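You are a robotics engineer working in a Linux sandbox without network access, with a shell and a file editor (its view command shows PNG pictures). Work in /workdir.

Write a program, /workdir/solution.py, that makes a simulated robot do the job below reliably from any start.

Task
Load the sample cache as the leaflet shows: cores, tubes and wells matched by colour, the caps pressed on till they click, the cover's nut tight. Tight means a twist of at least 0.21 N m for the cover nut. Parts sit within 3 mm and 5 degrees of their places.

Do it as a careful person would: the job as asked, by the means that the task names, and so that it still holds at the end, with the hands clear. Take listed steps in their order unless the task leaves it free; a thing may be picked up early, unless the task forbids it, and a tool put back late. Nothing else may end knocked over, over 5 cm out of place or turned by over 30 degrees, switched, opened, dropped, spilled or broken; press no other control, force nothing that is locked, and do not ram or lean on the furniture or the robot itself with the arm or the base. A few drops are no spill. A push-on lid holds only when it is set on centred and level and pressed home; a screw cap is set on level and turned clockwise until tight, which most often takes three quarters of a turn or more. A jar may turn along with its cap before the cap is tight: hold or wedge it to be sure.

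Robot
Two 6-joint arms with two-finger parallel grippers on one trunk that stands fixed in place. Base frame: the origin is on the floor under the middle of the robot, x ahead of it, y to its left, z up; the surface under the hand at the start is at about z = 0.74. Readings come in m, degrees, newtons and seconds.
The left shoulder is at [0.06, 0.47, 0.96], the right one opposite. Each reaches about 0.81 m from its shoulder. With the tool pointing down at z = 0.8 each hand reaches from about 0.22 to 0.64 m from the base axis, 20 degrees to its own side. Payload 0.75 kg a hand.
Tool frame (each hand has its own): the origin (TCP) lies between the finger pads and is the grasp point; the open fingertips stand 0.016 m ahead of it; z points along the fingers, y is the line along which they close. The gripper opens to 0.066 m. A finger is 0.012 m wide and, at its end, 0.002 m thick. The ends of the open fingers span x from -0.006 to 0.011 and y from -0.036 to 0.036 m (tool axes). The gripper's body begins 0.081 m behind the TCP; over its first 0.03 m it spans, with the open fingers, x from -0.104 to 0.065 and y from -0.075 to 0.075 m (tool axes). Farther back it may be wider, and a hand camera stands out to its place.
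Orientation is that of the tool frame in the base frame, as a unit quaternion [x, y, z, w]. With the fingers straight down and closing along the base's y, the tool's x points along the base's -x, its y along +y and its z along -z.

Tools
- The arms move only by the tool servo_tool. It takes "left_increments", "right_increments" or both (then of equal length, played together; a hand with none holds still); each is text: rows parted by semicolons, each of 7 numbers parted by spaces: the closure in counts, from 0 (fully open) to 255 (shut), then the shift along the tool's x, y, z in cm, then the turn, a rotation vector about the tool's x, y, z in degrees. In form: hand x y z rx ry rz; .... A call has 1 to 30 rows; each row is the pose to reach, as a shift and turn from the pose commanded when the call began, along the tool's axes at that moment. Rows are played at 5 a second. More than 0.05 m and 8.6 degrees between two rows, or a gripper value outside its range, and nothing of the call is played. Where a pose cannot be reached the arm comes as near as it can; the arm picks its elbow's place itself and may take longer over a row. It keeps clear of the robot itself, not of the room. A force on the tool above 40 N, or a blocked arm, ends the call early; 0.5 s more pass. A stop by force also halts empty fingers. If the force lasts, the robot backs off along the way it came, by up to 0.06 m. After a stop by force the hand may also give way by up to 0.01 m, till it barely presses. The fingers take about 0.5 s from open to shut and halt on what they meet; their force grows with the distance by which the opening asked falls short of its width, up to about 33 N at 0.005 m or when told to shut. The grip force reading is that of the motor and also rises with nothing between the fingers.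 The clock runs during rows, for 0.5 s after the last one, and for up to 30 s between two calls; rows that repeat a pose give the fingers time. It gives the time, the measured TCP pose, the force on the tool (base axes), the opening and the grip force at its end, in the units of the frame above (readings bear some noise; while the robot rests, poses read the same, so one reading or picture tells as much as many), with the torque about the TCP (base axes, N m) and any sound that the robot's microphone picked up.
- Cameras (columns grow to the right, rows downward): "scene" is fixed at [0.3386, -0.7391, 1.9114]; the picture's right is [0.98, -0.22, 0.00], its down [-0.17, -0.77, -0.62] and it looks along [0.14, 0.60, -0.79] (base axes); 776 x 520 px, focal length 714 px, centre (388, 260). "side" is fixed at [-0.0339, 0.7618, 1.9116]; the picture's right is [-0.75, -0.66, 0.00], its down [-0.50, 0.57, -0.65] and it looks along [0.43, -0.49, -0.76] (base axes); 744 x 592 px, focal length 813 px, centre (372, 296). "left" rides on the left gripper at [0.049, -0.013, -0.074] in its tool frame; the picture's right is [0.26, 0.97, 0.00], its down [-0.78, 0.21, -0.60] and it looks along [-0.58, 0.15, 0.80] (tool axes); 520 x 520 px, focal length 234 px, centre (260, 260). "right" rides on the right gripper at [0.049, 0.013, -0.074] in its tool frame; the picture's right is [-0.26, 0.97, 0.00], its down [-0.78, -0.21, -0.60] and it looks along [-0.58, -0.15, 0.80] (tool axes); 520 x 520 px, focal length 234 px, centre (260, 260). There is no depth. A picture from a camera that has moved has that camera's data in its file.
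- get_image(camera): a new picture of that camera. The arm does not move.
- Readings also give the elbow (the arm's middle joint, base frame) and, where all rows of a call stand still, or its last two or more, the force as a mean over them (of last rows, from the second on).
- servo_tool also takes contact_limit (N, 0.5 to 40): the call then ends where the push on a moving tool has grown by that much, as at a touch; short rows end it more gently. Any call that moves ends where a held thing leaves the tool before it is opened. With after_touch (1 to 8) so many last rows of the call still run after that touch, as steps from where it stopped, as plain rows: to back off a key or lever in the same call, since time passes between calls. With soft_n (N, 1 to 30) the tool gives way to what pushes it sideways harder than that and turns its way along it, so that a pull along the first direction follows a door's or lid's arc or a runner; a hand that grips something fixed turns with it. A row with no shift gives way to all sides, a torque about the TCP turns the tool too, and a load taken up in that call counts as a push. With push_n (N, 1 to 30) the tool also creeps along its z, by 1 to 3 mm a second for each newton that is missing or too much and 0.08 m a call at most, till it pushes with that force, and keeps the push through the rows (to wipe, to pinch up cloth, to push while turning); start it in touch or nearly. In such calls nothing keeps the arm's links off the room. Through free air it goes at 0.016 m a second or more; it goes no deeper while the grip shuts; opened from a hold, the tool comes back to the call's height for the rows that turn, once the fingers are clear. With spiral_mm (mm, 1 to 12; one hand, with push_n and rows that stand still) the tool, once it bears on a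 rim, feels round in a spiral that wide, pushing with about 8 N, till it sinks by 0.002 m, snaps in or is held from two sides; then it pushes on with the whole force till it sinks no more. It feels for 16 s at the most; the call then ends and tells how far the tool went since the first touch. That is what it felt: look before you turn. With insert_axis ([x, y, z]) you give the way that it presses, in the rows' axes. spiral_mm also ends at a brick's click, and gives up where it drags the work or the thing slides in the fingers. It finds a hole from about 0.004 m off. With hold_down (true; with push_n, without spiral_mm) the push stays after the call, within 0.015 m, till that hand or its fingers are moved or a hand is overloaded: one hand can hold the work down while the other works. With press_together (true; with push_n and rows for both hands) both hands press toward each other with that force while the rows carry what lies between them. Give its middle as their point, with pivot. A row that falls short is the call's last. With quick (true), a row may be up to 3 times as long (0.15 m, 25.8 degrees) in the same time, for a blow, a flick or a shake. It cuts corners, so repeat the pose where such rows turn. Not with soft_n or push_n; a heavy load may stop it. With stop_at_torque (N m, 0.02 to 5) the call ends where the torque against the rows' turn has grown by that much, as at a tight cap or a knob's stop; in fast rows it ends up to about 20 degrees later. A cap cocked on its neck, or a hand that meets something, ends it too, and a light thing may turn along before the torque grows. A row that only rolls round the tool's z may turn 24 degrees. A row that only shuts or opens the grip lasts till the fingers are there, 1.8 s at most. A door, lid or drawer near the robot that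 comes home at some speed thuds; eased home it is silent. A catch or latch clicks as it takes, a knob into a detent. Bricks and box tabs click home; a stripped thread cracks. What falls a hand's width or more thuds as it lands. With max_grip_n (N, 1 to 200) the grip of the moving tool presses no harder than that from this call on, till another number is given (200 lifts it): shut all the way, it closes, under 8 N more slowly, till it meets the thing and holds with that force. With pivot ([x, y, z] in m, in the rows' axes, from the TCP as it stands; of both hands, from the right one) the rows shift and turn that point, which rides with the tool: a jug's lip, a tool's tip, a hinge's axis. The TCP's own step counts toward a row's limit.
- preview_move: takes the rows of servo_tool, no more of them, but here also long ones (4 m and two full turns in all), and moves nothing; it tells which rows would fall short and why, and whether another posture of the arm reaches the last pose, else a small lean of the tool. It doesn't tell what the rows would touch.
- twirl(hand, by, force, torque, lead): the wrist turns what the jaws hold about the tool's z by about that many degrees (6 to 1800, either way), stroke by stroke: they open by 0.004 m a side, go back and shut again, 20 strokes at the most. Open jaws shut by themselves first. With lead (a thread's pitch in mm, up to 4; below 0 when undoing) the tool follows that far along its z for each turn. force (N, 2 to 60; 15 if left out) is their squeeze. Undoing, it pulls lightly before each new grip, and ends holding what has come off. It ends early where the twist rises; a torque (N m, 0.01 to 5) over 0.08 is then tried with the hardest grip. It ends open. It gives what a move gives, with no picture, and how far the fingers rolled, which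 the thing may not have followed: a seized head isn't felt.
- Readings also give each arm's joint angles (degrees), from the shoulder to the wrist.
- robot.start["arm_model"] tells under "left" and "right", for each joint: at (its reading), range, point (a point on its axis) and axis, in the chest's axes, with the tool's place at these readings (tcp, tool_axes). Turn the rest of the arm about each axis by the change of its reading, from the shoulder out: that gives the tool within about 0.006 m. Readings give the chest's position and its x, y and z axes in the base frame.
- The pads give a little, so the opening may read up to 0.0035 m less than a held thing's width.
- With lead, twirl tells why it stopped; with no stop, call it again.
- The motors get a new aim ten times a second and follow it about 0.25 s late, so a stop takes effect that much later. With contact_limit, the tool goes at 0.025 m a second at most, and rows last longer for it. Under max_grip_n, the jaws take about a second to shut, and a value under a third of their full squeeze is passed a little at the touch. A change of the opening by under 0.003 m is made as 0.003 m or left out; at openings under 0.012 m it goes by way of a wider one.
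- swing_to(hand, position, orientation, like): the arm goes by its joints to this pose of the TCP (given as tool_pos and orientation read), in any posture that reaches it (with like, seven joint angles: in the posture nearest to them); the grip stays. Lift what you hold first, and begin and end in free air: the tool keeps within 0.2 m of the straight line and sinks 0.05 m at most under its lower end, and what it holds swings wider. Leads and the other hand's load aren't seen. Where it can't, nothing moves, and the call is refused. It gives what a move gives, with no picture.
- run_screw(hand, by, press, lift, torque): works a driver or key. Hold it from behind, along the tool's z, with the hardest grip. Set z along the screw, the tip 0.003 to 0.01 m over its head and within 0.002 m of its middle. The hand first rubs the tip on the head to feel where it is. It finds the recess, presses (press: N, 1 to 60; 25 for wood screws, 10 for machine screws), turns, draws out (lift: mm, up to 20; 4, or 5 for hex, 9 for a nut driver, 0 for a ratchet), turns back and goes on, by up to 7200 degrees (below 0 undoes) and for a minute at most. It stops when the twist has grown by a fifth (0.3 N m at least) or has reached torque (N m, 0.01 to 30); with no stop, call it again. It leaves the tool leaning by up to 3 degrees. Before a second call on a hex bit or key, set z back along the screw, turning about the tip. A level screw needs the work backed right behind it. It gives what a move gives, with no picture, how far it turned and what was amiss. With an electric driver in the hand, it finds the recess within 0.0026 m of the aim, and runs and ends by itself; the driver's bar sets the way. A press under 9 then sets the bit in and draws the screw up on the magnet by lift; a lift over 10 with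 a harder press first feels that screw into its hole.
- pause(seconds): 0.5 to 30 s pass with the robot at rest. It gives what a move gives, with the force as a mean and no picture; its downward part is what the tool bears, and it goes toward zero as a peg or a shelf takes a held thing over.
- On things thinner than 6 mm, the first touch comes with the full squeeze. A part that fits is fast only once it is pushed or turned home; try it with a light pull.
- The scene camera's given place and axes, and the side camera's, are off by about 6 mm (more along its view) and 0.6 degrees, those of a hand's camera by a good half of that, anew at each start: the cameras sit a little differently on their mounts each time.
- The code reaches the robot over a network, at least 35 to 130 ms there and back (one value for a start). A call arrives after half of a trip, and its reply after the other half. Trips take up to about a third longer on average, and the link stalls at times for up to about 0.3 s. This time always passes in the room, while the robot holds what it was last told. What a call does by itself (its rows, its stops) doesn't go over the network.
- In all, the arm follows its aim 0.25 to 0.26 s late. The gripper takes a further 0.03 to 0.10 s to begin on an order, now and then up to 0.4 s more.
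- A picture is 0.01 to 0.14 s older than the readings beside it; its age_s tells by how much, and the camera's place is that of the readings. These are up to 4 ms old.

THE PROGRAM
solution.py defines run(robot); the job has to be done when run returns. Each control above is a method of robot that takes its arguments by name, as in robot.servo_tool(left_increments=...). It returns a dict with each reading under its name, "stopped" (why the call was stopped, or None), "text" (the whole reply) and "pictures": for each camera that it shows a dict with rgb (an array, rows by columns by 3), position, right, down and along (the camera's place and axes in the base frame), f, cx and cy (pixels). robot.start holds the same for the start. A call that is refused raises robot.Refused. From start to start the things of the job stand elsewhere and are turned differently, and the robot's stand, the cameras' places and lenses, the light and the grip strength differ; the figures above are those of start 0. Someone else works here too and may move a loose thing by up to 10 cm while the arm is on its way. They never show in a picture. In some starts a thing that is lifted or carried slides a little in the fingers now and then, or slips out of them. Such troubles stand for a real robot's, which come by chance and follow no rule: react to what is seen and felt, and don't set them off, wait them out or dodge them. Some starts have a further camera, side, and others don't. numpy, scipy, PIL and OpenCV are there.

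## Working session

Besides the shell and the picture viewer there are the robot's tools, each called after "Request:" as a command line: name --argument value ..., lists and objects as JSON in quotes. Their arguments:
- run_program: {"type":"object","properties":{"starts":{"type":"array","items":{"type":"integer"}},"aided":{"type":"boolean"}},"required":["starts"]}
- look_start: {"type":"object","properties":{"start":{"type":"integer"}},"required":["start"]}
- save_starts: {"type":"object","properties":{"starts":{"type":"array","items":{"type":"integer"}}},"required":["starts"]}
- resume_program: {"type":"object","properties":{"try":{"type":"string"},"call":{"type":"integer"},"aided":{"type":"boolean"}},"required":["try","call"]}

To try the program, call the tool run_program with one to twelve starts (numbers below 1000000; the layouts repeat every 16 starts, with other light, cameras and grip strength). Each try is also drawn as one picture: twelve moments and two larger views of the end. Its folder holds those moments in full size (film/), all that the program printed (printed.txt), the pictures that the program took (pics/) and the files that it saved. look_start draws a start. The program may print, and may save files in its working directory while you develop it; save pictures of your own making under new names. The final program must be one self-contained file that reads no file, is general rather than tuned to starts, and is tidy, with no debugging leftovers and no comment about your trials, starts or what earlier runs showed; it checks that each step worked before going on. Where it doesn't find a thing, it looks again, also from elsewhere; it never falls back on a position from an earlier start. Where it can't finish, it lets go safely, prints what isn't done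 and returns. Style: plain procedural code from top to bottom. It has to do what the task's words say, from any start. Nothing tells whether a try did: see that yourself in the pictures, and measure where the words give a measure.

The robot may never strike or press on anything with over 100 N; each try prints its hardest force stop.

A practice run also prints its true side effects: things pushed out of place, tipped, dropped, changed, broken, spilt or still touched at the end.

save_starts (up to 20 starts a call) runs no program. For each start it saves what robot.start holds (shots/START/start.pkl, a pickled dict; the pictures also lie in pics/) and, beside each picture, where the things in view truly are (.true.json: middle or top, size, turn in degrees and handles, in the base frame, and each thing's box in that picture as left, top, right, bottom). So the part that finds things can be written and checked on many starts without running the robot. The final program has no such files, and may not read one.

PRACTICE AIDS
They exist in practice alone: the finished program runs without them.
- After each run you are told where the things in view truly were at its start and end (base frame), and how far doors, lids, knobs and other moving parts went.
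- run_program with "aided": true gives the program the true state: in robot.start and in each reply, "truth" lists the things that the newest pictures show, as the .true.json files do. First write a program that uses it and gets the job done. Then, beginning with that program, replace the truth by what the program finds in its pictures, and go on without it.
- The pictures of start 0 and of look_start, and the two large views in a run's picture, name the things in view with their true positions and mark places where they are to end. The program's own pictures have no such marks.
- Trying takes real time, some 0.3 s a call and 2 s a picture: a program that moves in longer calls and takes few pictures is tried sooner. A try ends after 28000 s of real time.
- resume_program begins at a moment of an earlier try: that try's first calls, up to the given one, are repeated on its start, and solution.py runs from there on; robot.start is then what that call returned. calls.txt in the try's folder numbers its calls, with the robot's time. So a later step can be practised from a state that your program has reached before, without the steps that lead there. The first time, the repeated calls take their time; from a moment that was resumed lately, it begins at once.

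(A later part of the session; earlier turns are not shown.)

```bash
cd /workdir && ls && cat final.py build.sh && wc -l src/*.py && python3 final.py && wc -l solution.py
```

```text
__pycache__
build.sh
dev
final.py
pics
runs
shots
solution.py
src
start0
v
import re,glob
out=[]
for f in sorted(glob.glob('/workdir/src/[a-y].py')):
    for l in open(f).read().split('\n'):
        if re.search(r"\bsay\(|\bDEBUG\b|'dbg'|link\['false'\]|checkpoint\(",l): continue
        out.append(l)
s='\n'.join(out)
s=re.sub(r'\n{2,}(# -{20,})',r'\n\n\n\1',s); s=re.sub(r'\n{4,}','\n\n\n',s); s=re.sub(r'([^\n])\n\n?(def )',r'\1\n\n\n\2',s)
open('/workdir/solution.py','w').write(s.strip()+'\n')
#!/bin/bash
# usage: build.sh main.py  (development build)
cd /workdir; cat src/[a-y].py dev/dbg.py dev/$1 > solution.py; python3 -m py_compile solution.py && wc -l solution.py
  234 src/a.py
  161 src/b.py
  180 src/c.py
   92 src/d.py
  188 src/e.py
  284 src/f.py
  138 src/g.py
  335 src/h.py
  118 src/i.py
 1730 total
1705 solution.py
```

```bash
cd /workdir && sed -n 1,420p solution.py
```

```text
import cv2
import numpy as np
from scipy import ndimage
from scipy.spatial import cKDTree
from scipy.spatial.transform import Rotation

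DEG = np.pi / 180
MM = 0.001
UP = np.array([0.0, 0.0, 1.0])
HANDS = ("left", "right")
OTHER = {"left": "right", "right": "left"}


# ---------------------------------------------------------------- the arms

SHOULDER = {"left": np.array([0.06, 0.47, 0.96]), "right": np.array([0.06, -0.47, 0.96])}
JOINT_SIGN = {"left": np.array([-1, 1, 1, -1, 1, -1]), "right": np.ones(6)}
JOINT_LOW = np.array([-170, -95, 22, -165, -100, -165]) * DEG
JOINT_HIGH = np.array([170, 66, 165, 165, 120, 165]) * DEG
STIFFNESS = np.array([80, 260, 280, 170, 170, 170])
FULL_OPENING = 0.066

# An arm's errors: six joint offsets, the shift and turn of its camera, and the shift and turn of its stand.
ERROR_SPREAD = np.r_[np.array([1, 0.4, 0.4, 3, 2, 2.5]) * DEG, [3.5 * MM] * 3, [0.35 * DEG] * 3,
                     np.array([5, 4, 2]) * MM, np.array([0.3, 0.3, 0.01]) * DEG]

arm = {hand: {"closure": 0, "error": np.zeros(18)} for hand in HANDS}
link = {}


def turn(vector):
    return cv2.Rodrigues(np.asarray(vector, float))[0]


def turn_vector(matrix):
    return Rotation.from_matrix(matrix).as_rotvec()


def about_y(angle):
    c, s = np.cos(angle), np.sin(angle)
    return np.array([[c, 0, s], [0, 1, 0], [-s, 0, c]])


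def about_z(angle):
    c, s = np.cos(angle), np.sin(angle)
    return np.array([[c, -s, 0], [s, c, 0], [0, 0, 1]])


def unit(vector):
    return vector / np.linalg.norm(vector, axis=-1, keepdims=True)


def wrap(angle):
    return (angle + np.pi) % (2 * np.pi) - np.pi


def tool_axes(heading, lean):
    """Fingers down, leaning towards the heading; with a positive lean the camera hangs below."""
    return about_z(heading) @ about_y(np.pi - lean)


def heading_to(hand, point):
    return np.arctan2(point[1] - SHOULDER[hand][1], point[0] - SHOULDER[hand][0])


def chain(hand, q):
    """The tool's place and axes, and each joint's axis with a point on it."""
    waist = about_z(q[0])
    upper = waist @ about_y(q[1])
    fore = upper @ about_y(q[2])
    rolled = fore @ about_z(q[3])
    tool = rolled @ about_y(q[4]) @ about_z(q[5])
    shoulder = SHOULDER[hand]
    elbow = shoulder + upper @ [0.06, 0, 0.3]
    wrist = elbow + 0.3 * fore[:, 2]
    axes = np.array([UP, upper[:, 1], fore[:, 1], fore[:, 2], rolled[:, 1], tool[:, 2]])
    return wrist + 0.2 * tool[:, 2], tool, axes, np.array([shoulder, shoulder, elbow, wrist, wrist, wrist])


def inverse(hand, p, axes, near):
    """Joint angles for a tool pose, with the forearm rolled as little from `near` as it can be."""
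    wrist = p - 0.2 * axes[:, 2] - SHOULDER[hand]
    upper, crook = np.hypot(0.06, 0.3), np.arctan2(0.06, 0.3)
    cosine = (wrist @ wrist - upper ** 2 - 0.09) / (0.6 * upper)
    if abs(cosine) > 1:
        return None
    bend = np.arccos(cosine)
    waist = np.arctan2(wrist[1], wrist[0])
    lift = np.arctan2(np.hypot(*wrist[:2]), wrist[2]) - np.arctan2(0.3 * np.sin(bend), upper + 0.3 * np.cos(bend))
    m = (about_z(waist) @ about_y(lift + bend)).T @ axes
    roll, pitch, spin = np.arctan2(m[1, 2], m[0, 2]), np.arccos(np.clip(m[2, 2], -1, 1)), np.arctan2(m[2, 1], -m[2, 0])
    if abs(wrap(roll - near[3])) > np.pi / 2:
        roll, pitch, spin = wrap(roll + np.pi), -pitch, wrap(spin + np.pi)
    return np.array([waist, lift - crook, bend + crook, roll, pitch, spin])


def pose(hand, q=None):
    """Where the tool truly is at these joint readings."""
    error = arm[hand]["error"]
    p, axes = chain(hand, (arm[hand]["q"] if q is None else q) + error[:6])[:2]
    stand = turn(error[15:])
    return SHOULDER[hand] + error[12:15] + stand @ (p - SHOULDER[hand]), stand @ axes


def solve(hand, p, axes, near=np.zeros(6)):
    """The joint readings that truly put the tool at this pose, or None."""
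    error = arm[hand]["error"]
    stand = turn(-error[15:])
    q = inverse(hand, SHOULDER[hand] + stand @ (p - SHOULDER[hand] - error[12:15]), stand @ axes, near)
    if q is None:
        return None
    q = q - error[:6]
    return q if (q > JOINT_LOW).all() and (q < JOINT_HIGH).all() else None


def slack(q):
    """How far each joint sags under the arm's weight, and how far friction holds it back."""
    p, _, axes, points = chain("left", q)
    moment = 0.45 * np.cross(UP, p - points[3])
    elbow = 0.495 * np.sin(q[1] + q[2]) + axes[2] @ moment
    weight = np.array([0, 0.78 * np.sin(q[1] + 0.1974) + elbow, elbow, axes[3] @ moment, axes[4] @ moment, 0])
    sag = weight * [0, 1.17, 0.85, 4, 2, 0]
    friction = np.array([0.13, 0.18, 0.18, 0.17, 0.22, 0.17]) + np.abs(weight) * [0, 0.66, 0.5, 0, 0, 0]
    return sag * DEG, friction * DEG


def note(reply):
    """Take the readings of a reply over."""
    for hand in HANDS:
        angles = np.delete(reply[hand + "_joint angles"], 2) * DEG * JOINT_SIGN[hand]
        axes = Rotation.from_quat(reply[hand + "_orientation"]).as_matrix()
        q = inverse(hand, np.array(reply[hand + "_tool_pos"]), axes, angles)
        exact = q is not None and np.abs(q - angles).max() < 0.5 * DEG
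        arm[hand].update(q=q if exact else angles, opening=reply[hand + "_grip_width"])
        if "aim" not in arm[hand]:
            arm[hand]["aim"] = arm[hand]["q"] - slack(arm[hand]["q"])[0]
    return reply


def play(hand, commands, step=0.03, **options):
    """Send joint commands as tool rows, with rows put in where two lie far apart."""
    state = arm[hand]
    path = [state["aim"]]
    for q in commands:
        start = path[-1]
        (p0, axes0), (p1, axes1) = chain(hand, start)[:2], chain(hand, q)[:2]
        size = max(np.linalg.norm(p1 - p0) / step, np.linalg.norm(turn_vector(axes0.T @ axes1)) / (6 * DEG),
                   np.abs(q - start).max() / (5 * DEG), np.abs(q - start).sum() / (14 * DEG))
        count = int(size) + 1
        path += [start + (q - start) * (i + 1) / count for i in range(count)]
    heard = ""
    for first in range(1, len(path), 30):
        p0, axes0 = chain(hand, state["aim"])[:2]
        rows = []
        for q in path[first:first + 30]:
            p, axes = chain(hand, q)[:2]
            numbers = np.r_[(p - p0) @ axes0 * 100, turn_vector(axes0.T @ axes) / DEG]
            rows.append("%d " % state["closure"] + " ".join("%.4f" % n for n in numbers))
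        reply = note(link["robot"].servo_tool(**{hand + "_increments": ";".join(rows)}, **options))
        heard += reply["text"]
        state["aim"] = q
        if reply["stopped"]:
            state["aim"] = state["q"] - slack(state["q"])[0]
            break
    return dict(reply, text=heard)


def follow(hand, path, **options):
    """Take the joints along a path, leading each by its sag and, while it moves, by its friction."""
    commands, last, way = [], arm[hand]["q"], np.zeros(6)
    for q in path:
        moves = np.abs(q - last) > 0.02 * DEG
        way, last = np.where(moves, np.sign(q - last), way), np.where(moves, q, last)
        sag, friction = slack(q)
        commands.append(q - sag + friction * way)
    return play(hand, commands + [commands[-1], q - sag], **options)


def swing(hand, goal, rest=True):
    """Go to the joint readings `goal`, all joints evenly; this also makes the commanded pose known anew."""
    sag, friction = slack(goal)
    change = goal - arm[hand]["q"]
    q = goal - sag + friction * np.sign(change) * (np.abs(change) > 0.1 * DEG)
    p, axes = chain(hand, q)[:2]
    try:
        reply = note(link["robot"].swing_to(hand=hand, position=p.tolist(), orientation=Rotation.from_matrix(axes).as_quat().tolist(),
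                                            like=np.insert(q * JOINT_SIGN[hand] / DEG, 2, 0).tolist()))
    except link["robot"].Refused:
        return not follow(hand, [goal])["stopped"]
    arm[hand]["aim"] = arm[hand]["q"] - sag if reply["stopped"] else q
    if rest and not reply["stopped"]:
        play(hand, [q, goal - sag])
    return not reply["stopped"]


def line(hand, p, axes, step=0.015, **options):
    """Go straight to a tool pose, as far as the arm reaches."""
    path = [arm[hand]["q"]]
    p0, axes0 = pose(hand)
    spin = turn_vector(axes0.T @ axes)
    count = int(max(np.linalg.norm(p - p0) / step, np.linalg.norm(spin) / (4 * DEG))) + 1
    for share in np.arange(1, count + 1) / count:
        q = solve(hand, p0 + (p - p0) * share, axes0 @ turn(spin * share), path[-1])
        if q is not None and np.abs(q - path[-1]).max() < 45 * DEG:
            path.append(q)
    return follow(hand, path[1:] or path, **options)


def press(hand, q, point, force, way=None):
    """The command that takes the joints to q, the given way, while the hand pushes with this force at this point."""
    _, _, axes, points = chain(hand, q)
    give = np.cross(axes, point - points) @ force / STIFFNESS
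    sag, friction = slack(q)
    return q - sag + give + np.clip(give if way is None else way, -friction, friction)


def relax(hand):
    """Stay where the hand is, without pushing."""
    q = arm[hand]["q"]
    return play(hand, [q - slack(q)[0]] * 2, step=0.008)


def set_fingers(hand, opening, **options):
    arm[hand]["closure"] = int(np.clip(255 * (1 - opening / FULL_OPENING), 0, 255))
    return play(hand, [arm[hand]["aim"]] * 2, **options)


def roll(hand, angle, step, **options):
    """Turn the hand about its own axis, clockwise as seen from the wrist."""
    state = arm[hand]
    angles = np.linspace(0, angle / DEG, int(abs(angle) / step) + 2)[1:]
    rows = ";".join("%d 0 0 0 0 0 %.2f" % (state["closure"], a) for a in angles)
    reply = note(link["robot"].servo_tool(**{hand + "_increments": rows}, **options))
    state["aim"] = state["q"] - slack(state["q"])[0] if reply["stopped"] else state["aim"] + [0, 0, 0, 0, 0, angle]
    return reply


# ---------------------------------------------------------------- the things and the room between them

TABLE_Z, BOARD_Z, HOLDER_Z = 0.740, 0.748, 0.764
PLATFORM_X, PLATFORM_Z = 0.2, 0.83
COLOURS = ("red", "green", "black")

# A shape is a list of parallel cylinders: x, y, radius, bottom, top. SHAPES are what is seen, BODIES what is touched.
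WELLS = {colour: 35 * MM * about_z(i * 120 * DEG)[:, 0] for i, colour in enumerate(COLOURS)}
SHAPES = {kind: np.array(rows) * MM for kind, rows in {
    "base": [[0, 0, 54, 32, 32], [0, 0, 4, 32, 105]] + [[*well[:2] / MM, 16.4, 32.55, 32.55] for well in WELLS.values()],
    "tube": [[0, 0, 9.6, 0, 59.3], [0, 0, 9.4, 59.3, 70.4], [0, 0, 7.2, 70.4, 70.4]],
    "core": [[0, 0, 5.8, 0, 58]],
    "cap": [[0, 0, 12, 0, 23.8]],
    "spacer": [[0, 0, 7.9, 0, 61.3], [0, 0, 4.2, 61.3, 61.3]],
    "cover": [[0, 0, 50, 4, 4], [0, 0, 12.5, 4, 16.3], [0, 0, 4.2, 16.3, 16.3]],
    "nut": [[0, 0, 16.5, 16, 16], [0, 0, 6.5, 16, 16], [0, 0, 4.2, 16, 16]]}.items()}
BODIES = {kind: np.array(rows) * MM for kind, rows in {
    "base": [[0, 0, 54, 0, 32], [0, 0, 4, 32, 125]], "tube": [[0, 0, 9.6, 0, 70.4]], "core": [[0, 0, 5.8, 0, 58]],
    "cap": [[0, 0, 12, 0, 23.8]], "spacer": [[0, 0, 7.9, 0, 61.3]], "cover": [[0, 0, 50, 0, 4], [0, 0, 12.5, 4, 16.3]],
    "nut": [[0, 0, 16.5, 0, 16]]}.items()}
LENGTH = {kind: body[-1, 4] for kind, body in BODIES.items()}
WIDTH = {kind: 2 * body[-1, 2] for kind, body in BODIES.items()}
BASE_HEIGHT, STUD_TOP = BODIES["base"][0, 4], TABLE_Z + BODIES["base"][1, 4]

# The hand in mm. A finger's cross-sections: z, the span in x and the span outwards from the opening. Then its boxes.
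FINGER_SECTIONS = ((17, -2.5, 7.5, 0, 2), (-34, -21.5, 19, 3.2, 25), (-46, -27, 28, 4, 29), (-72, -20, 20, 5, 29))
HAND_BOXES = (((-24, 24), (-77, 77), (-102, -71)), ((30, 65), (-36, 36), (-100, -67)),
              ((-116, -20), (-28, 28), (-138, -91)), ((-42, 30), (-40, 40), (-215, -100)))

MAP_LOW, MAP_HIGH, MAP_CELL = np.array([0.1, -0.65]), np.array([0.85, 0.65]), 2.5 * MM

# A part's pose is in the "room", in a hand or on the "base", as its frame says; with no frame its place is not known.
parts = [{"kind": kind, "colour": colour, "frame": None, "misses": 0} for kind, colours in (
    ("tube", COLOURS), ("core", COLOURS), ("cap", [None] * 3), ("spacer", [None]), ("cover", [None]), ("nut", [None])) for colour in colours]
base_places = []
room = {}


def base_pose():
    x, y, yaw = base_places[-1]
    return np.array([x, y, TABLE_Z]), about_z(yaw)


def part_pose(part):
    if part["frame"] == "room":
        return part["p"], part["axes"]
    p, axes = base_pose() if part["frame"] == "base" else pose(part["frame"])
    return p + axes @ part["p"], axes @ part["axes"]


def put(part, frame, p, axes):
    """Note a part's pose in the room as one that rides with this frame."""
    origin, frame_axes = part_pose({"frame": frame, "p": np.zeros(3), "axes": np.eye(3)})
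    part.update(frame=frame, p=(p - origin) @ frame_axes, axes=frame_axes.T @ axes)


def load_of(hand):
    return next((part for part in parts if part["frame"] == hand), None)


def axes_along(direction):
    """Axes with z along this direction and y level."""
    return about_z(np.arctan2(direction[1], direction[0])) @ about_y(np.arccos(np.clip(direction[2], -1, 1)))


def bodies(skip=None):
    """The body and pose of the base and of every part."""
    found = [(BODIES[part["kind"]], *part_pose(part)) for part in parts if part["frame"] and part is not skip]
    return found + [(BODIES["base"], *base_pose())] if base_places else found


def floor_at(points, layer="floor"):
    """The height under these points: of the hard "ground", or of the "floor" with all that is heaped on it."""
    if layer not in room:
        return np.full(points.shape[:-1], TABLE_Z)
    cells = np.clip(np.rint((points[..., :2] - MAP_LOW) / MAP_CELL).astype(int), 0, np.array(room[layer].shape) - 1)
    return room[layer][cells[..., 0], cells[..., 1]]


def hand_pieces(opening):
    """The hand as convex pieces of eight corners each, in the tool's frame; the first six are the fingers."""
    pieces = []
    for side in (-1, 1):
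        sections = [[(x, side * (opening / 2 / MM + y), z) for x in (x0, x1) for y in (y0, y1)] for z, x0, x1, y0, y1 in FINGER_SECTIONS]
        pieces += [near + far for near, far in zip(sections, sections[1:])]
    pieces += [[(x, y, z) for z in zs for x in xs for y in ys] for xs, ys, zs in HAND_BOXES]
    return np.array(pieces) * MM


def hand_points(opening):
    """Points all over the hand's surface, close together on the fingers."""
    points = []
    for i, piece in enumerate(hand_pieces(opening)):
        corners = piece.reshape(2, 2, 2, 3)
        spacing = np.array([4, 9, 9] if i < 6 else [14, 14, 14]) * MM
        counts = (np.linalg.norm(piece[[4, 2, 1]] - piece[0], axis=1) / spacing).astype(int) + 2
        shares = np.stack(np.meshgrid(*[np.linspace(0, 1, n) for n in counts], indexing="ij"), -1).reshape(-1, 3)
        shares = shares[(shares % 1 == 0).any(1)]
        a, b, c = (np.c_[1 - share, share] for share in shares.T)
        points.append(np.einsum("na,nb,nc,abcd->nd", a, b, c, corners))
    return np.vstack(points)


def body_points(body):
    angles = np.arange(12) * 30 * DEG
    return np.array([(radius * np.cos(a), radius * np.sin(a), z) for _, _, radius, bottom, top in body
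                     for z in np.linspace(bottom, top, 4) for a in angles])


def distance_to(points, body, p, axes):
    """How far each point lies outside of a body; below zero inside."""
    local = (points - p) @ axes
    off_axis = np.hypot(local[..., 0], local[..., 1])
    nearest = np.inf
    for _, _, radius, bottom, top in body:
        out, over = off_axis - radius, np.maximum(bottom - local[..., 2], local[..., 2] - top)
        nearest = np.minimum(nearest, np.where((out > 0) & (over > 0), np.hypot(out, over), np.maximum(out, over)))
    return nearest


def hand_body(hand):
    """Points of the hand and of what it holds, in the tool's frame."""
    points = hand_points(arm[hand]["opening"])
    load = load_of(hand)
    return points if load is None else np.vstack([points, load["p"] + body_points(BODIES[load["kind"]]) @ load["axes"].T])


def placed(hand, q, body):
    """The points of a hand's body in the room, and points round its forearm."""
    p, axes = pose(hand, q)
    _, _, joint_axes, joints = chain(hand, q)
    across = np.array([joint_axes[2], np.cross(joint_axes[2], joint_axes[3])])
    forearm = np.linspace(joints[2], joints[3], 12)[:, None] + 0.04 * np.vstack([across, -across])
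    return np.vstack([p + body @ axes.T, forearm.reshape(-1, 3)])


def surroundings(hand, shifts=(0,)):
    """What a hand has to keep clear of: the things, and the other arm at these heights from where it is."""
    other = OTHER[hand]
    points = placed(other, arm[other]["q"], hand_body(other))
    return bodies(load_of(hand)), cKDTree(np.vstack([points + shift * UP for shift in shifts]))


def arm_gap(points, other):
    return other.query(points[::3], distance_upper_bound=0.06)[0].min() - 0.025


def clearance(points, around):
    """The least room round these points; room over the floor counts threefold, as it is better known."""
    solids, other = around
    least = 3 * (points[:, 2] - floor_at(points)).min()
    low = points[points[:, 2] < TABLE_Z + 0.25]
    if len(low):
        corner, far_corner = low.min(0), low.max(0)
        for body, p, axes in solids:
            middle = p + axes[:, 2] * body[-1, 4] / 2
            if np.linalg.norm(middle - np.clip(middle, corner, far_corner)) < np.hypot(body[0, 2], body[-1, 4] / 2) + 0.02:
                least = min(least, distance_to(low, body, p, axes).min())
    return least if other is None else min(least, arm_gap(points, other))


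# ---------------------------------------------------------------- pictures

CAMERA_PLACE = {"left": np.array([0.0485, -0.0129, -0.0737]), "right": np.array([0.0485, 0.0129, -0.0737])}
CAMERA_AXES = {"left": turn(np.array([-31.16, -23.99, 72.43]) * DEG), "right": turn(np.array([-25.65, -33.38, 100.80]) * DEG)}


def aim_view(view):
    """Give a view its camera's place and axes, as well as they are known by now."""
    hand = view["hand"]
    p, axes = pose(hand, view["q"])
    error = arm[hand]["error"]
    view.update(eye=p + axes @ (CAMERA_PLACE[hand] + error[6:9]), axes=axes @ turn(error[9:12]) @ CAMERA_AXES[hand])
    return view


def make_view(hand, picture):
    """A picture with its camera's pose, and with a mask of what neither hand hides."""
    view = aim_view({"hand": hand, "q": arm[hand]["q"], "rgb": picture["rgb"], "f": picture["f"],
                     "centre": np.array([picture["cx"], picture["cy"]]) - 0.5})
    covered = np.zeros(picture["rgb"].shape[:2], np.uint8)
    for owner in HANDS:
        p, axes = pose(owner)
```

```bash
cd /workdir && sed -n 420,860p solution.py
```

```text
        p, axes = pose(owner)
        for piece in hand_pieces(arm[owner]["opening"])[:6 if owner == hand else None]:
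            corners = p + piece @ axes.T
            if ((corners - view["eye"]) @ view["axes"][:, 2]).max() > 0.02:
                cv2.fillConvexPoly(covered, cv2.convexHull(project(view, corners).astype(np.int32)), 1)
    covered[int(0.87 * len(covered)):] = 1
    margin = 5 if sum(s["hand"] == hand for s in sightings) > 5 else 25
    view["free"] = 1 - cv2.dilate(covered, np.ones((margin, margin)))
    return view


def look(hand):
    return make_view(hand, link["robot"].get_image(camera=hand)["pictures"][hand])


def project(view, points):
    local = (points - view["eye"]) @ view["axes"]
    return local[..., :2] / np.maximum(local[..., 2:], 0.005) * view["f"] + view["centre"]


def sample(image, pixels):
    """The image at these pixels, zero outside of it."""
    flat = pixels.reshape(-1, 2).astype(np.float32)
    padded = np.zeros((len(flat) // 1024 + 1, 1024, 2), np.float32)
    padded.reshape(-1, 2)[:len(flat)] = flat
    values = cv2.remap(image, padded, None, cv2.INTER_LINEAR).reshape((-1,) + image.shape[2:])
    return values[:len(flat)].reshape(pixels.shape[:-1] + image.shape[2:]).astype(np.float32)


def hidden(points, eye, shape, grow):
    """Which points the cylinders of a shape hide from the eye; all in the shape's own frame."""
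    ray = eye - points
    flat = (ray[:, :2] ** 2).sum(1) + 1e-12
    rise = np.where(np.abs(ray[:, 2]) < 1e-9, 1e-9, ray[:, 2])
    covered = np.zeros(len(points), bool)
    for x, y, radius, bottom, top in shape:
        offset = points[:, :2] - [x, y]
        middle = -(offset * ray[:, :2]).sum(1) / flat
        square = middle ** 2 - ((offset ** 2).sum(1) - (radius + grow) ** 2) / flat
        half = np.sqrt(np.maximum(square, 0))
        low, high = np.sort([(bottom - grow - points[:, 2]) / rise, (top + grow - points[:, 2]) / rise], 0)
        if top + grow > bottom - grow:
            covered |= np.maximum(np.maximum(middle - half, low), 0) < np.minimum(np.minimum(middle + half, high), 1)
    return covered


def sunk(points, eye):
    """Which points the core holder hides from the eye."""
    share = (HOLDER_Z - 2 * MM - points[..., 2:]) / np.maximum(eye[2] - points[..., 2:], MM)
    return (share[..., 0] > 0) & (floor_at(points + share * (eye - points), "ground") > BOARD_Z)


def outline(shape, eye, spacing):
    """Points and tangents of the rims and flanks that show to the eye, in the shape's own frame."""
    points, tangents = [], []
    for x, y, radius, bottom, top in shape:
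        angles = np.linspace(0, 2 * np.pi, int(np.clip(2 * np.pi * radius / spacing, 16, 100)), endpoint=False)
        out = np.c_[np.cos(angles), np.sin(angles), 0 * angles]
        foot = np.array([x, y, 0])
        facing = out @ (eye - foot) > radius
        rims = [(top, facing | (eye[2] > top)), (bottom, facing | (eye[2] < bottom))]
        for z, shown in rims if top > bottom else [(top, np.ones(len(out), bool))]:
            points.append(foot + radius * out[shown] + z * UP)
            tangents.append(np.cross(UP, out[shown]))
        distance = np.linalg.norm((eye - foot)[:2])
        count = int(min((top - bottom) / spacing, 30))
        if count and distance > radius:
            heights = bottom + (top - bottom) * (np.arange(count) + 0.5) / count
            for side in (-1, 1):
                angle = np.arctan2(eye[1] - y, eye[0] - x) + side * np.arccos(radius / distance)
                points.append(foot + radius * about_z(angle)[:, 0] + heights[:, None] * UP)
                tangents.append(np.tile(UP, (count, 1)))
    points, tangents = np.vstack(points), np.vstack(tangents)
    shown = ~hidden(points, eye, shape, -0.1 * MM)
    return points[shown], tangents[shown]


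def match_edges(view, shape, p, axes, reach, blocks):
    """For each outline point: how its pixel moves with the pose, and how far off the nearest strong edge lies."""
    spacing = 2.5 * np.linalg.norm(view["eye"] - p) / view["f"]
    points, tangents = outline(shape, (view["eye"] - p) @ axes, spacing)
    points, tangents = p + points @ axes.T, tangents @ axes.T
    pixels = project(view, points)
    shown = (sample(view["free"], pixels) > 0.99) & (np.abs(pixels - view["centre"]).max(1) < view["centre"].min() - reach - 3)
    shown &= ~sunk(points, view["eye"])
    for body, place, body_axes in blocks:
        shown &= ~hidden((points - place) @ body_axes, (view["eye"] - place) @ body_axes, body, 1 * MM)
    points, tangents, pixels = points[shown], tangents[shown], pixels[shown]
    normal = unit((project(view, points + 1e-4 * tangents) - pixels)[:, ::-1] * [1, -1] + 1e-12)
    steps = np.arange(-reach - 2, reach + 2.1, 0.25)
    profile = sample(view["rgb"], pixels[:, None] + normal[:, None] * steps[:, None])
    change = np.linalg.norm(profile[:, 6:] - profile[:, :-6], axis=2)
    steps = steps[3:-3]
    best = (np.sqrt(change) * np.exp(-0.5 * (steps / reach) ** 2)).argmax(1)
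    near = np.abs(steps - steps[best][:, None]) < 1.3
    peak = (change * near).max(1, initial=0)
    crest = np.maximum(change - 0.7 * peak[:, None], 0) * near
    offset = (crest * steps).sum(1) / (crest.sum(1) + 1e-9)
    strength = np.clip((peak - 6) / 14, 0, 1)
    local = (points - view["eye"]) @ view["axes"]
    slope = np.c_[normal, -(normal * local[:, :2]).sum(1) / local[:, 2]] * view["f"] / local[:, 2:] @ view["axes"].T
    return np.c_[slope, np.cross(points - p, slope)], offset, strength


def fit_edges(views, shape, p, axes, spread, reaches=(6, 4, 3, 2, 1.5), blocks=()):
    """Move a shape till its outline lies on the edges; `spread` is the doubt about its place and turn."""
    spread = np.diag(spread) if np.ndim(spread) == 1 else spread
    prior = np.linalg.inv(spread @ spread.T)
    moved = np.zeros(6)
    for reach in reaches:
        matches = [match_edges(view, shape, p, axes, reach, blocks) for view in views]
        slope, offset, strength = (np.concatenate(part) for part in zip(*matches))
        step = np.zeros(6)
        for scale in np.array([1, 0.5, 0.25, 0.25]) * reach:
            weight = strength / (1 + ((offset - slope @ step) / scale) ** 2) ** 2 / (0.5 * reach) ** 2
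            information = slope.T @ (slope * weight[:, None])
            step = np.linalg.solve(information + prior, slope.T @ (weight * offset) - prior @ moved)
        p, axes, moved = p + step[:3], turn(step[3:]) @ axes, moved + step
    good = strength * (np.abs(offset - slope @ step) < 0.9)
    return {"p": p, "axes": axes, "information": information, "count": len(good), "support": good.sum() / max(len(good), 1)}


def plan_grid(low, high, cell):
    x, y = (np.arange(a, b, cell) for a, b in zip(low, high))
    return np.stack(np.meshgrid(x, y, indexing="ij"), -1)


def ring_kernel(inner, outer, cell):
    size = int(outer / cell) + 1
    radius = np.hypot(*np.mgrid[-size:size + 1, -size:size + 1]) * cell
    kernel = ((radius >= inner) & (radius <= outer)).astype(np.float32)
    return kernel / kernel.sum()


def spot_base(view):
    """The likeliest rough poses of the base in one view, by its pale top and the colours of its three rings."""
    cell = 2 * MM
    grid = plan_grid((0.2, -0.45), (0.76, 0.45), cell)
    pixels = project(view, np.dstack([grid, np.full(grid.shape[:2], TABLE_Z + BASE_HEIGHT)]))
    free = sample(view["free"], pixels)
    r, g, b = np.moveaxis(np.log(sample(view["rgb"], pixels) + 12), -1, 0)
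    light = (r + g + b) / 3
    marks = {"red": (r - np.maximum(g, b) - 0.3) / 0.4, "green": (g - np.maximum(r, b) - 0.25) / 0.25,
             "black": (np.log(105) - np.maximum(g, r)) / 0.3}
    pale = np.clip((0.3 - np.abs(r - b)) / 0.1, 0, 1) * np.clip((0.19 - np.abs(g - (r + b) / 2)) / 0.08, 0, 1) * (light > np.log(85))

    def mean_over(image, inner, outer):
        kernel = ring_kernel(inner, outer, cell)
        return cv2.filter2D(np.clip(image, 0, 1).astype(np.float32) * free + 0.35 * (1 - free), -1, kernel)

    rings = {colour: mean_over(mark, 11.5 * MM, 15.5 * MM) - 0.5 * mean_over(mark, 18.5 * MM, 22 * MM) for colour, mark in marks.items()}
    disc = mean_over(pale, 0, 52 * MM) - mean_over(pale, 58 * MM, 68 * MM)
    yaws = np.arange(0, 360, 5) * DEG
    scores = np.array([2 * disc + sum(np.roll(ring, -np.rint(about_z(yaw) @ WELLS[colour] / cell)[:2].astype(int), (0, 1))
                                      for colour, ring in rings.items()) for yaw in yaws])
    best = scores.max(0) * (free > 0.5)
    peaks = np.argwhere(best == ndimage.maximum_filter(best, 9))
    peaks = sorted(map(tuple, peaks), key=lambda peak: -best[peak])[:3]
    return [(np.r_[grid[peak], TABLE_Z], about_z(yaws[scores[(slice(None), *peak)].argmax()])) for peak in peaks]


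# ---------------------------------------------------------------- calibration by the base

SIGHT_SPREAD = np.r_[[0.25 * MM] * 3, [0.1 * DEG] * 3]
sightings = []


def sighting_error(sighting):
    """How far a sighting puts the base from its place, and how that changes with the errors and the place."""
    view = aim_view(sighting)
    p, axes = view["eye"] + view["axes"] @ sighting["p"], view["axes"] @ sighting["turn"]
    x, y, yaw = base_places[sighting["place"]]
    _, tool, joint_axes, points = chain(view["hand"], view["q"] + arm[view["hand"]]["error"][:6])
    slope = np.zeros((6, 21))
    slope[:, :6] = np.c_[np.cross(joint_axes, p - points), joint_axes].T
    slope[:3, 6:9] = tool
    slope[:, 9:12] = np.c_[np.cross(tool.T, p - view["eye"]), tool.T].T
    slope[:3, 12:15] = np.eye(3)
    slope[:, 15:18] = np.c_[np.cross(np.eye(3), p - points[0]), np.eye(3)].T
    slope[[0, 1, 5], [18, 19, 20]] = -1
    whiten = sighting["whiten"] @ np.kron(np.eye(2), view["axes"].T)
    return whiten @ np.r_[p - [x, y, TABLE_Z], turn_vector(axes @ about_z(-yaw))], whiten @ slope


def calibrate():
    """Fit both arms' errors and the base's places to all sightings."""
    size = 36 + 3 * len(base_places)
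    prior = np.r_[np.tile(ERROR_SPREAD ** -2, 2), np.full(size - 36, 1e-3)]
    for _ in range(4):
        known = np.r_[arm["left"]["error"], arm["right"]["error"], np.zeros(size - 36)]
        normal, pull = np.diag(prior), -prior * known
        for sighting in sightings:
            error, slope = sighting_error(sighting)
            first, place = 18 * HANDS.index(sighting["hand"]), 36 + 3 * sighting["place"]
            columns = np.r_[first:first + 18, place:place + 3]
            weight = 1 / np.sqrt(1 + error @ error / 20)
            normal[np.ix_(columns, columns)] += weight * slope.T @ slope
            pull[columns] -= weight * slope.T @ error
        step = np.linalg.solve(normal, pull)
        for i, hand in enumerate(HANDS):
            arm[hand]["error"] = arm[hand]["error"] + step[18 * i:18 * i + 18]
        base_places[:] = list(np.array(base_places) + step[36:].reshape(-1, 3))
    link["doubt"] = np.linalg.inv(normal)


def add_sighting(view, fit, moved=False):
    """Learn from one fit of the base; one that does not agree with the others means that the base has moved."""
    to_camera = np.kron(np.eye(2), view["axes"].T)
    doubt = to_camera @ np.linalg.inv(fit["information"] + np.eye(6)) @ to_camera.T + np.diag(SIGHT_SPREAD ** 2)
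    sighting = {"hand": view["hand"], "q": view["q"], "p": (fit["p"] - view["eye"]) @ view["axes"],
                "turn": view["axes"].T @ fit["axes"], "whiten": np.linalg.cholesky(np.linalg.inv(doubt)).T,
                "place": len(base_places) - 1}
    if base_places and not moved:
        error, slope = sighting_error(sighting)
        first = 18 * HANDS.index(view["hand"])
        columns = np.r_[first:first + 18, -3:0]
        moved = error @ np.linalg.solve(np.eye(6) + slope @ link["doubt"][np.ix_(columns, columns)] @ slope.T, error) > 60
    if moved or not base_places:
        base_places.append(np.r_[fit["p"][:2], np.arctan2(fit["axes"][1, 0], fit["axes"][0, 0])])
        sighting["place"] += 1
    sightings.append(sighting)
    calibrate()


def fit_base(view, p, axes):
    """The base's outline fitted in one view from about this pose, or None."""
    blocks = [(BODIES[part["kind"]][-1:], p + axes @ part["p"], axes @ part["axes"]) for part in parts if part["frame"] == "base"]
    blocks += [(BODIES[part["kind"]][-1:], *part_pose(part)) for part in parts if part["frame"] in HANDS]
    for reaches in ((5, 3, 2, 1.5, 1.5), (9, 6, 4, 3, 2, 1.5, 1.5)):
        fit = fit_edges([view], SHAPES["base"], p, axes, [0.02] * 3 + [0.1] * 3, reaches, blocks)
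        if fit["support"] > 0.68 and fit["count"] > 90 and fit["axes"][2, 2] > 0.99:
            return fit
    return None


def see_base(view, moved=False, search=True):
    """Look for the base in a view, first where it was; tells whether it is in there."""
    fit = fit_base(view, *base_pose()) if base_places else None
    if fit is None and search:
        fit = next(filter(None, (fit_base(view, p, axes) for p, axes in spot_base(view))), None)
    if fit:
        add_sighting(view, fit, moved)
    return fit is not None


def line_up(view):
    """Shift a view's camera so that it sees the base's top just where that is known to be."""
    fit = fit_base(aim_view(view), *base_pose())
    if fit:
        view["eye"] = view["eye"] + base_pose()[0] - fit["p"] + BASE_HEIGHT * (UP - fit["axes"][:, 2])
    return view


# ---------------------------------------------------------------- getting about

HOME = np.array([0.30, 0.0, TABLE_Z])
SIDE = {"left": 1, "right": -1}
ROOMY, TIGHT = 6 * MM, 2 * MM


def raised(hand, q, height):
    """The joints for the same pose so much higher, drawn in a little where the arm is too short."""
    p, axes = pose(hand, q)
    inward = unit((SHOULDER[hand] - p) * [1, 1, 0])
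    for pull in (0, 0.1, 0.2, 0.4, 0.7):
        higher = solve(hand, p + height * (UP + pull * inward), axes, q)
        if higher is not None and np.abs(higher - q).max() < 50 * DEG and higher[4] * np.sign(q[4]) > 10 * DEG:
            return higher
    return None


def lifted(hand, q, height):
    """As raised, but by the shoulder alone where the wrist would have to flip."""
    if height <= 0:
        return q
    higher = raised(hand, q, height)
    return q - [0, height / np.linalg.norm((pose(hand, q)[0] - SHOULDER[hand])[:2]), 0, 0, 0, 0] if higher is None else higher


def rise(hand, height, step=0.015):
    return line(hand, *pose(hand, lifted(hand, arm[hand]["q"], height)), step=step)


def drawn_in(hand, q):
    """The joints for the same pose nearer to the arm's own side, if it can be had."""
    p, axes = pose(hand, q)
    nearer = solve(hand, p + [0, 0.1 * SIDE[hand], 0], axes, q)
    return q if nearer is None or abs(p[1]) > 0.2 or np.abs(nearer - q).max() > 40 * DEG else nearer


def route(hand, goal):
    """Two poses to swing between, over the present one and over the goal; beside them if the other arm is in the way."""
    body, around = hand_body(hand)[::2], surroundings(hand)
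    ends, best = (arm[hand]["q"], goal), None
    for aside in (False, True):
        for level in TABLE_Z + np.array([0.075, 0.11, 0.15, 0.19, 0.24]):
            rises = ((q, level - placed(hand, q, body)[:, 2].min()) for q in ends)
            a, b = (lifted(hand, q, height) if height > 8 * MM else q for q, height in rises)
            if aside:
                a, b = drawn_in(hand, a), drawn_in(hand, b)
            steps = np.linspace(a, b, int(np.abs(b - a).max() / (3 * DEG)) + 2)
            climbs = (placed(hand, q, body) for q in np.linspace(ends, [a, b], 5)[1:].reshape(-1, 6))
            least = min(*(clearance(placed(hand, q, body), around) for q in steps),
                        *(clearance(points, around) if aside else arm_gap(points, around[1]) for points in climbs))
            if best is None or least > best[2] + 3 * MM:
                best = a, b, least
            if least > 15 * MM:
                return a, b
    return best[:2]


def travel(hand, goal):
    """Go up, across and down to the joint readings `goal`; the other hand makes room first if it is empty."""
    if load_of(OTHER[hand]) is None:
        park(OTHER[hand])
    a, b = route(hand, goal)
    if a is not arm[hand]["q"] and line(hand, *pose(hand, a), step=0.025)["stopped"]:
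        return False
    if not swing(hand, b, b is goal):
        return False
    return b is goal or not line(hand, *pose(hand, goal), step=0.02)["stopped"]


def park(hand):
    """Take a hand out of the way."""
    p = np.array([0.29, 0.36 * SIDE[hand], 1.0])
    if np.linalg.norm(pose(hand)[0] - p) > 0.03:
        a, b = route(hand, solve(hand, p, tool_axes(heading_to(hand, p), 0)))
        if a is not arm[hand]["q"]:
            line(hand, *pose(hand, a), step=0.025)
        swing(hand, b, False)


def strain(q):
    """A cost for postures that are stretched, twisted or near a straight wrist, on the scale of room round the hand."""
    degrees = np.abs(q) / DEG
    return (max(42 - degrees[2], 0) * 0.1 + max(40 - degrees[4], 0) * 0.08 + degrees[3] * 0.008 + degrees[5] * 0.003) * MM


def best_pose(hand, choices, body, around, roomy=ROOMY, tight=TIGHT):
    """Of the choices (cost, place, axes), the one with the most room for its cost: its score and its joints."""
    reached = []
    for cost, p, axes in choices:
        if axes[2, 2] < -0.55 and abs(axes[2, 1]) < 0.21:
            q = solve(hand, p, axes)
            if q is not None and abs(q[4]) > 18 * DEG:
                reached.append((cost + strain(q), q))
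    best = -np.inf, None
    for cost, q in sorted(reached, key=lambda entry: entry[0]):
        if roomy - cost <= best[0]:
            break
        least = min(clearance(placed(hand, q, body), around), roomy)
        if least >= tight and least - cost > best[0] and raised(hand, q, 0.025) is not None:
            best = least - cost, q
    return best


def viewpoint(hand, target, heading, distance, height, skip=None):
    """Joints that bring the camera about so far from the target and so high over it, looking along about this heading."""
    choices = []
    for swerve in np.arange(-180, 180, 12) * DEG:
        for farther in (1, 1.25, 1.5):
            eye = target + farther * (height * UP - distance * about_z(heading + swerve)[:, 0])
            line_of_sight = target + np.outer([-0.015, 0, 0.015], UP)
            covered = sum(hidden((line_of_sight - p) @ axes, (eye - p) @ axes, body, 3 * MM).sum() for body, p, axes in bodies(skip))
            for less in (0, 14 * DEG):
                axes = tool_axes(heading + swerve, np.arctan2(distance, height) - 24 * DEG - less)
                cost = (abs(swerve) * 5 + less * 4 + (farther - 1) * 8 + covered * 2) * MM
                choices.append((cost, eye - axes @ CAMERA_PLACE[hand], axes))
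    around = surroundings(hand, (0.03, 0, -0.03, -0.06, -0.09) if load_of(OTHER[hand]) else (0,))
    return best_pose(hand, choices, hand_body(hand)[::2], around, 25 * MM, 15 * MM)[1]


# ---------------------------------------------------------------- choosing grips

# The part's axis crosses the fingers here, near their tips; and so far below the part's top, best first.
GRIP_POINT = np.array([0, 0, 12]) * MM
GRIP_DEPTHS = {"tube": (15, 10), "core": (12,), "cap": (14, 10), "spacer": (15,), "cover": (5,), "nut": (8.5,)}
SPINS = [about_z(angle) for angle in np.arange(0, 360, 10) * DEG]


def tool_choices(grip, targets):
    """The tool poses that bring a part held as `grip` to one of the targets (cost, place, axes), spun at will."""
    choices = []
    for cost, p, part_axes in targets:
        for spin in SPINS:
            axes = part_axes @ spin @ grip["axes"].T
            choices.append((cost, p - axes @ grip["p"], axes))
    return choices


def grips(part, leans):
    """Ways to hold a part, each as its pose in the tool's frame, cheapest first."""
    kind, found = part["kind"], []
    depths = list(GRIP_DEPTHS[kind])
    if not upright(part) and LENGTH[kind] > 0.03:
        depths += [LENGTH[kind] / MM * share for share in (0.4, 0.55, 0.7, 0.85)]
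    for lean in leans:
        for rank, depth in enumerate(depths):
            axes = tool_axes(0, lean * DEG).T
            cost = (0.025 * abs(min(abs(lean), 180 - abs(lean)) - 12) + 0.6 * (lean < 0) + 0.3 * rank) * MM
            found.append({"cost": cost, "axes": axes, "p": GRIP_POINT - axes[:, 2] * (LENGTH[kind] - depth * MM)})
    return sorted(found, key=lambda grip: grip["cost"])


def upright(part):
    return part_pose(part)[1][2, 2] > np.cos(5 * DEG)


def pick_pose(hand, part, grip, around, near=None):
    """The best way to take a part with this grip; with `near`, of those that are turned about as at these joints."""
    lifts = (0,) if upright(part) else (0, 2 * MM, 4 * MM)
    choices = tool_choices(grip, [(0.4 * lift, part["p"] + lift * UP, axes_along(part["axes"][:, 2])) for lift in lifts])
    if near is not None:
        choices = [choice for choice in choices if np.trace(choice[2].T @ pose(hand, near)[1]) > 1 + 2 * np.cos(16 * DEG)]
    return best_pose(hand, choices, hand_points(WIDTH[part["kind"]] + 10 * MM), around, tight=TIGHT if near is None else 0)


def drop_pose(hand, kind, grip, targets, around):
    return best_pose(hand, tool_choices(grip, targets), hand_points(WIDTH[kind] + 7 * MM), around)


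def plan_move(part, targets, leans, hands=HANDS):
    """The hand, the grip and the joints to pick a part with so that it can be put at one of the targets, or None."""
    best = {"score": -np.inf}
    for hand in sorted(hands, key=lambda h: np.linalg.norm(part["p"] - SHOULDER[h])):
        if np.linalg.norm((part["p"] - SHOULDER[hand])[:2]) > 0.8:
            continue
        around = bodies(part), None
        for grip in grips(part, leans):
            if ROOMY - grip["cost"] <= best["score"] + 0.5 * MM:
                break
            score, q = pick_pose(hand, part, grip, around)
            if score - grip["cost"] > best["score"]:
                score = min(score, drop_pose(hand, part["kind"], grip, targets, around)[0]) - grip["cost"]
                if score > best["score"]:
                    best = {"score": score, "hand": hand, "grip": grip, "q": q}
    return best if "hand" in best else None


# ---------------------------------------------------------------- finding the parts
```

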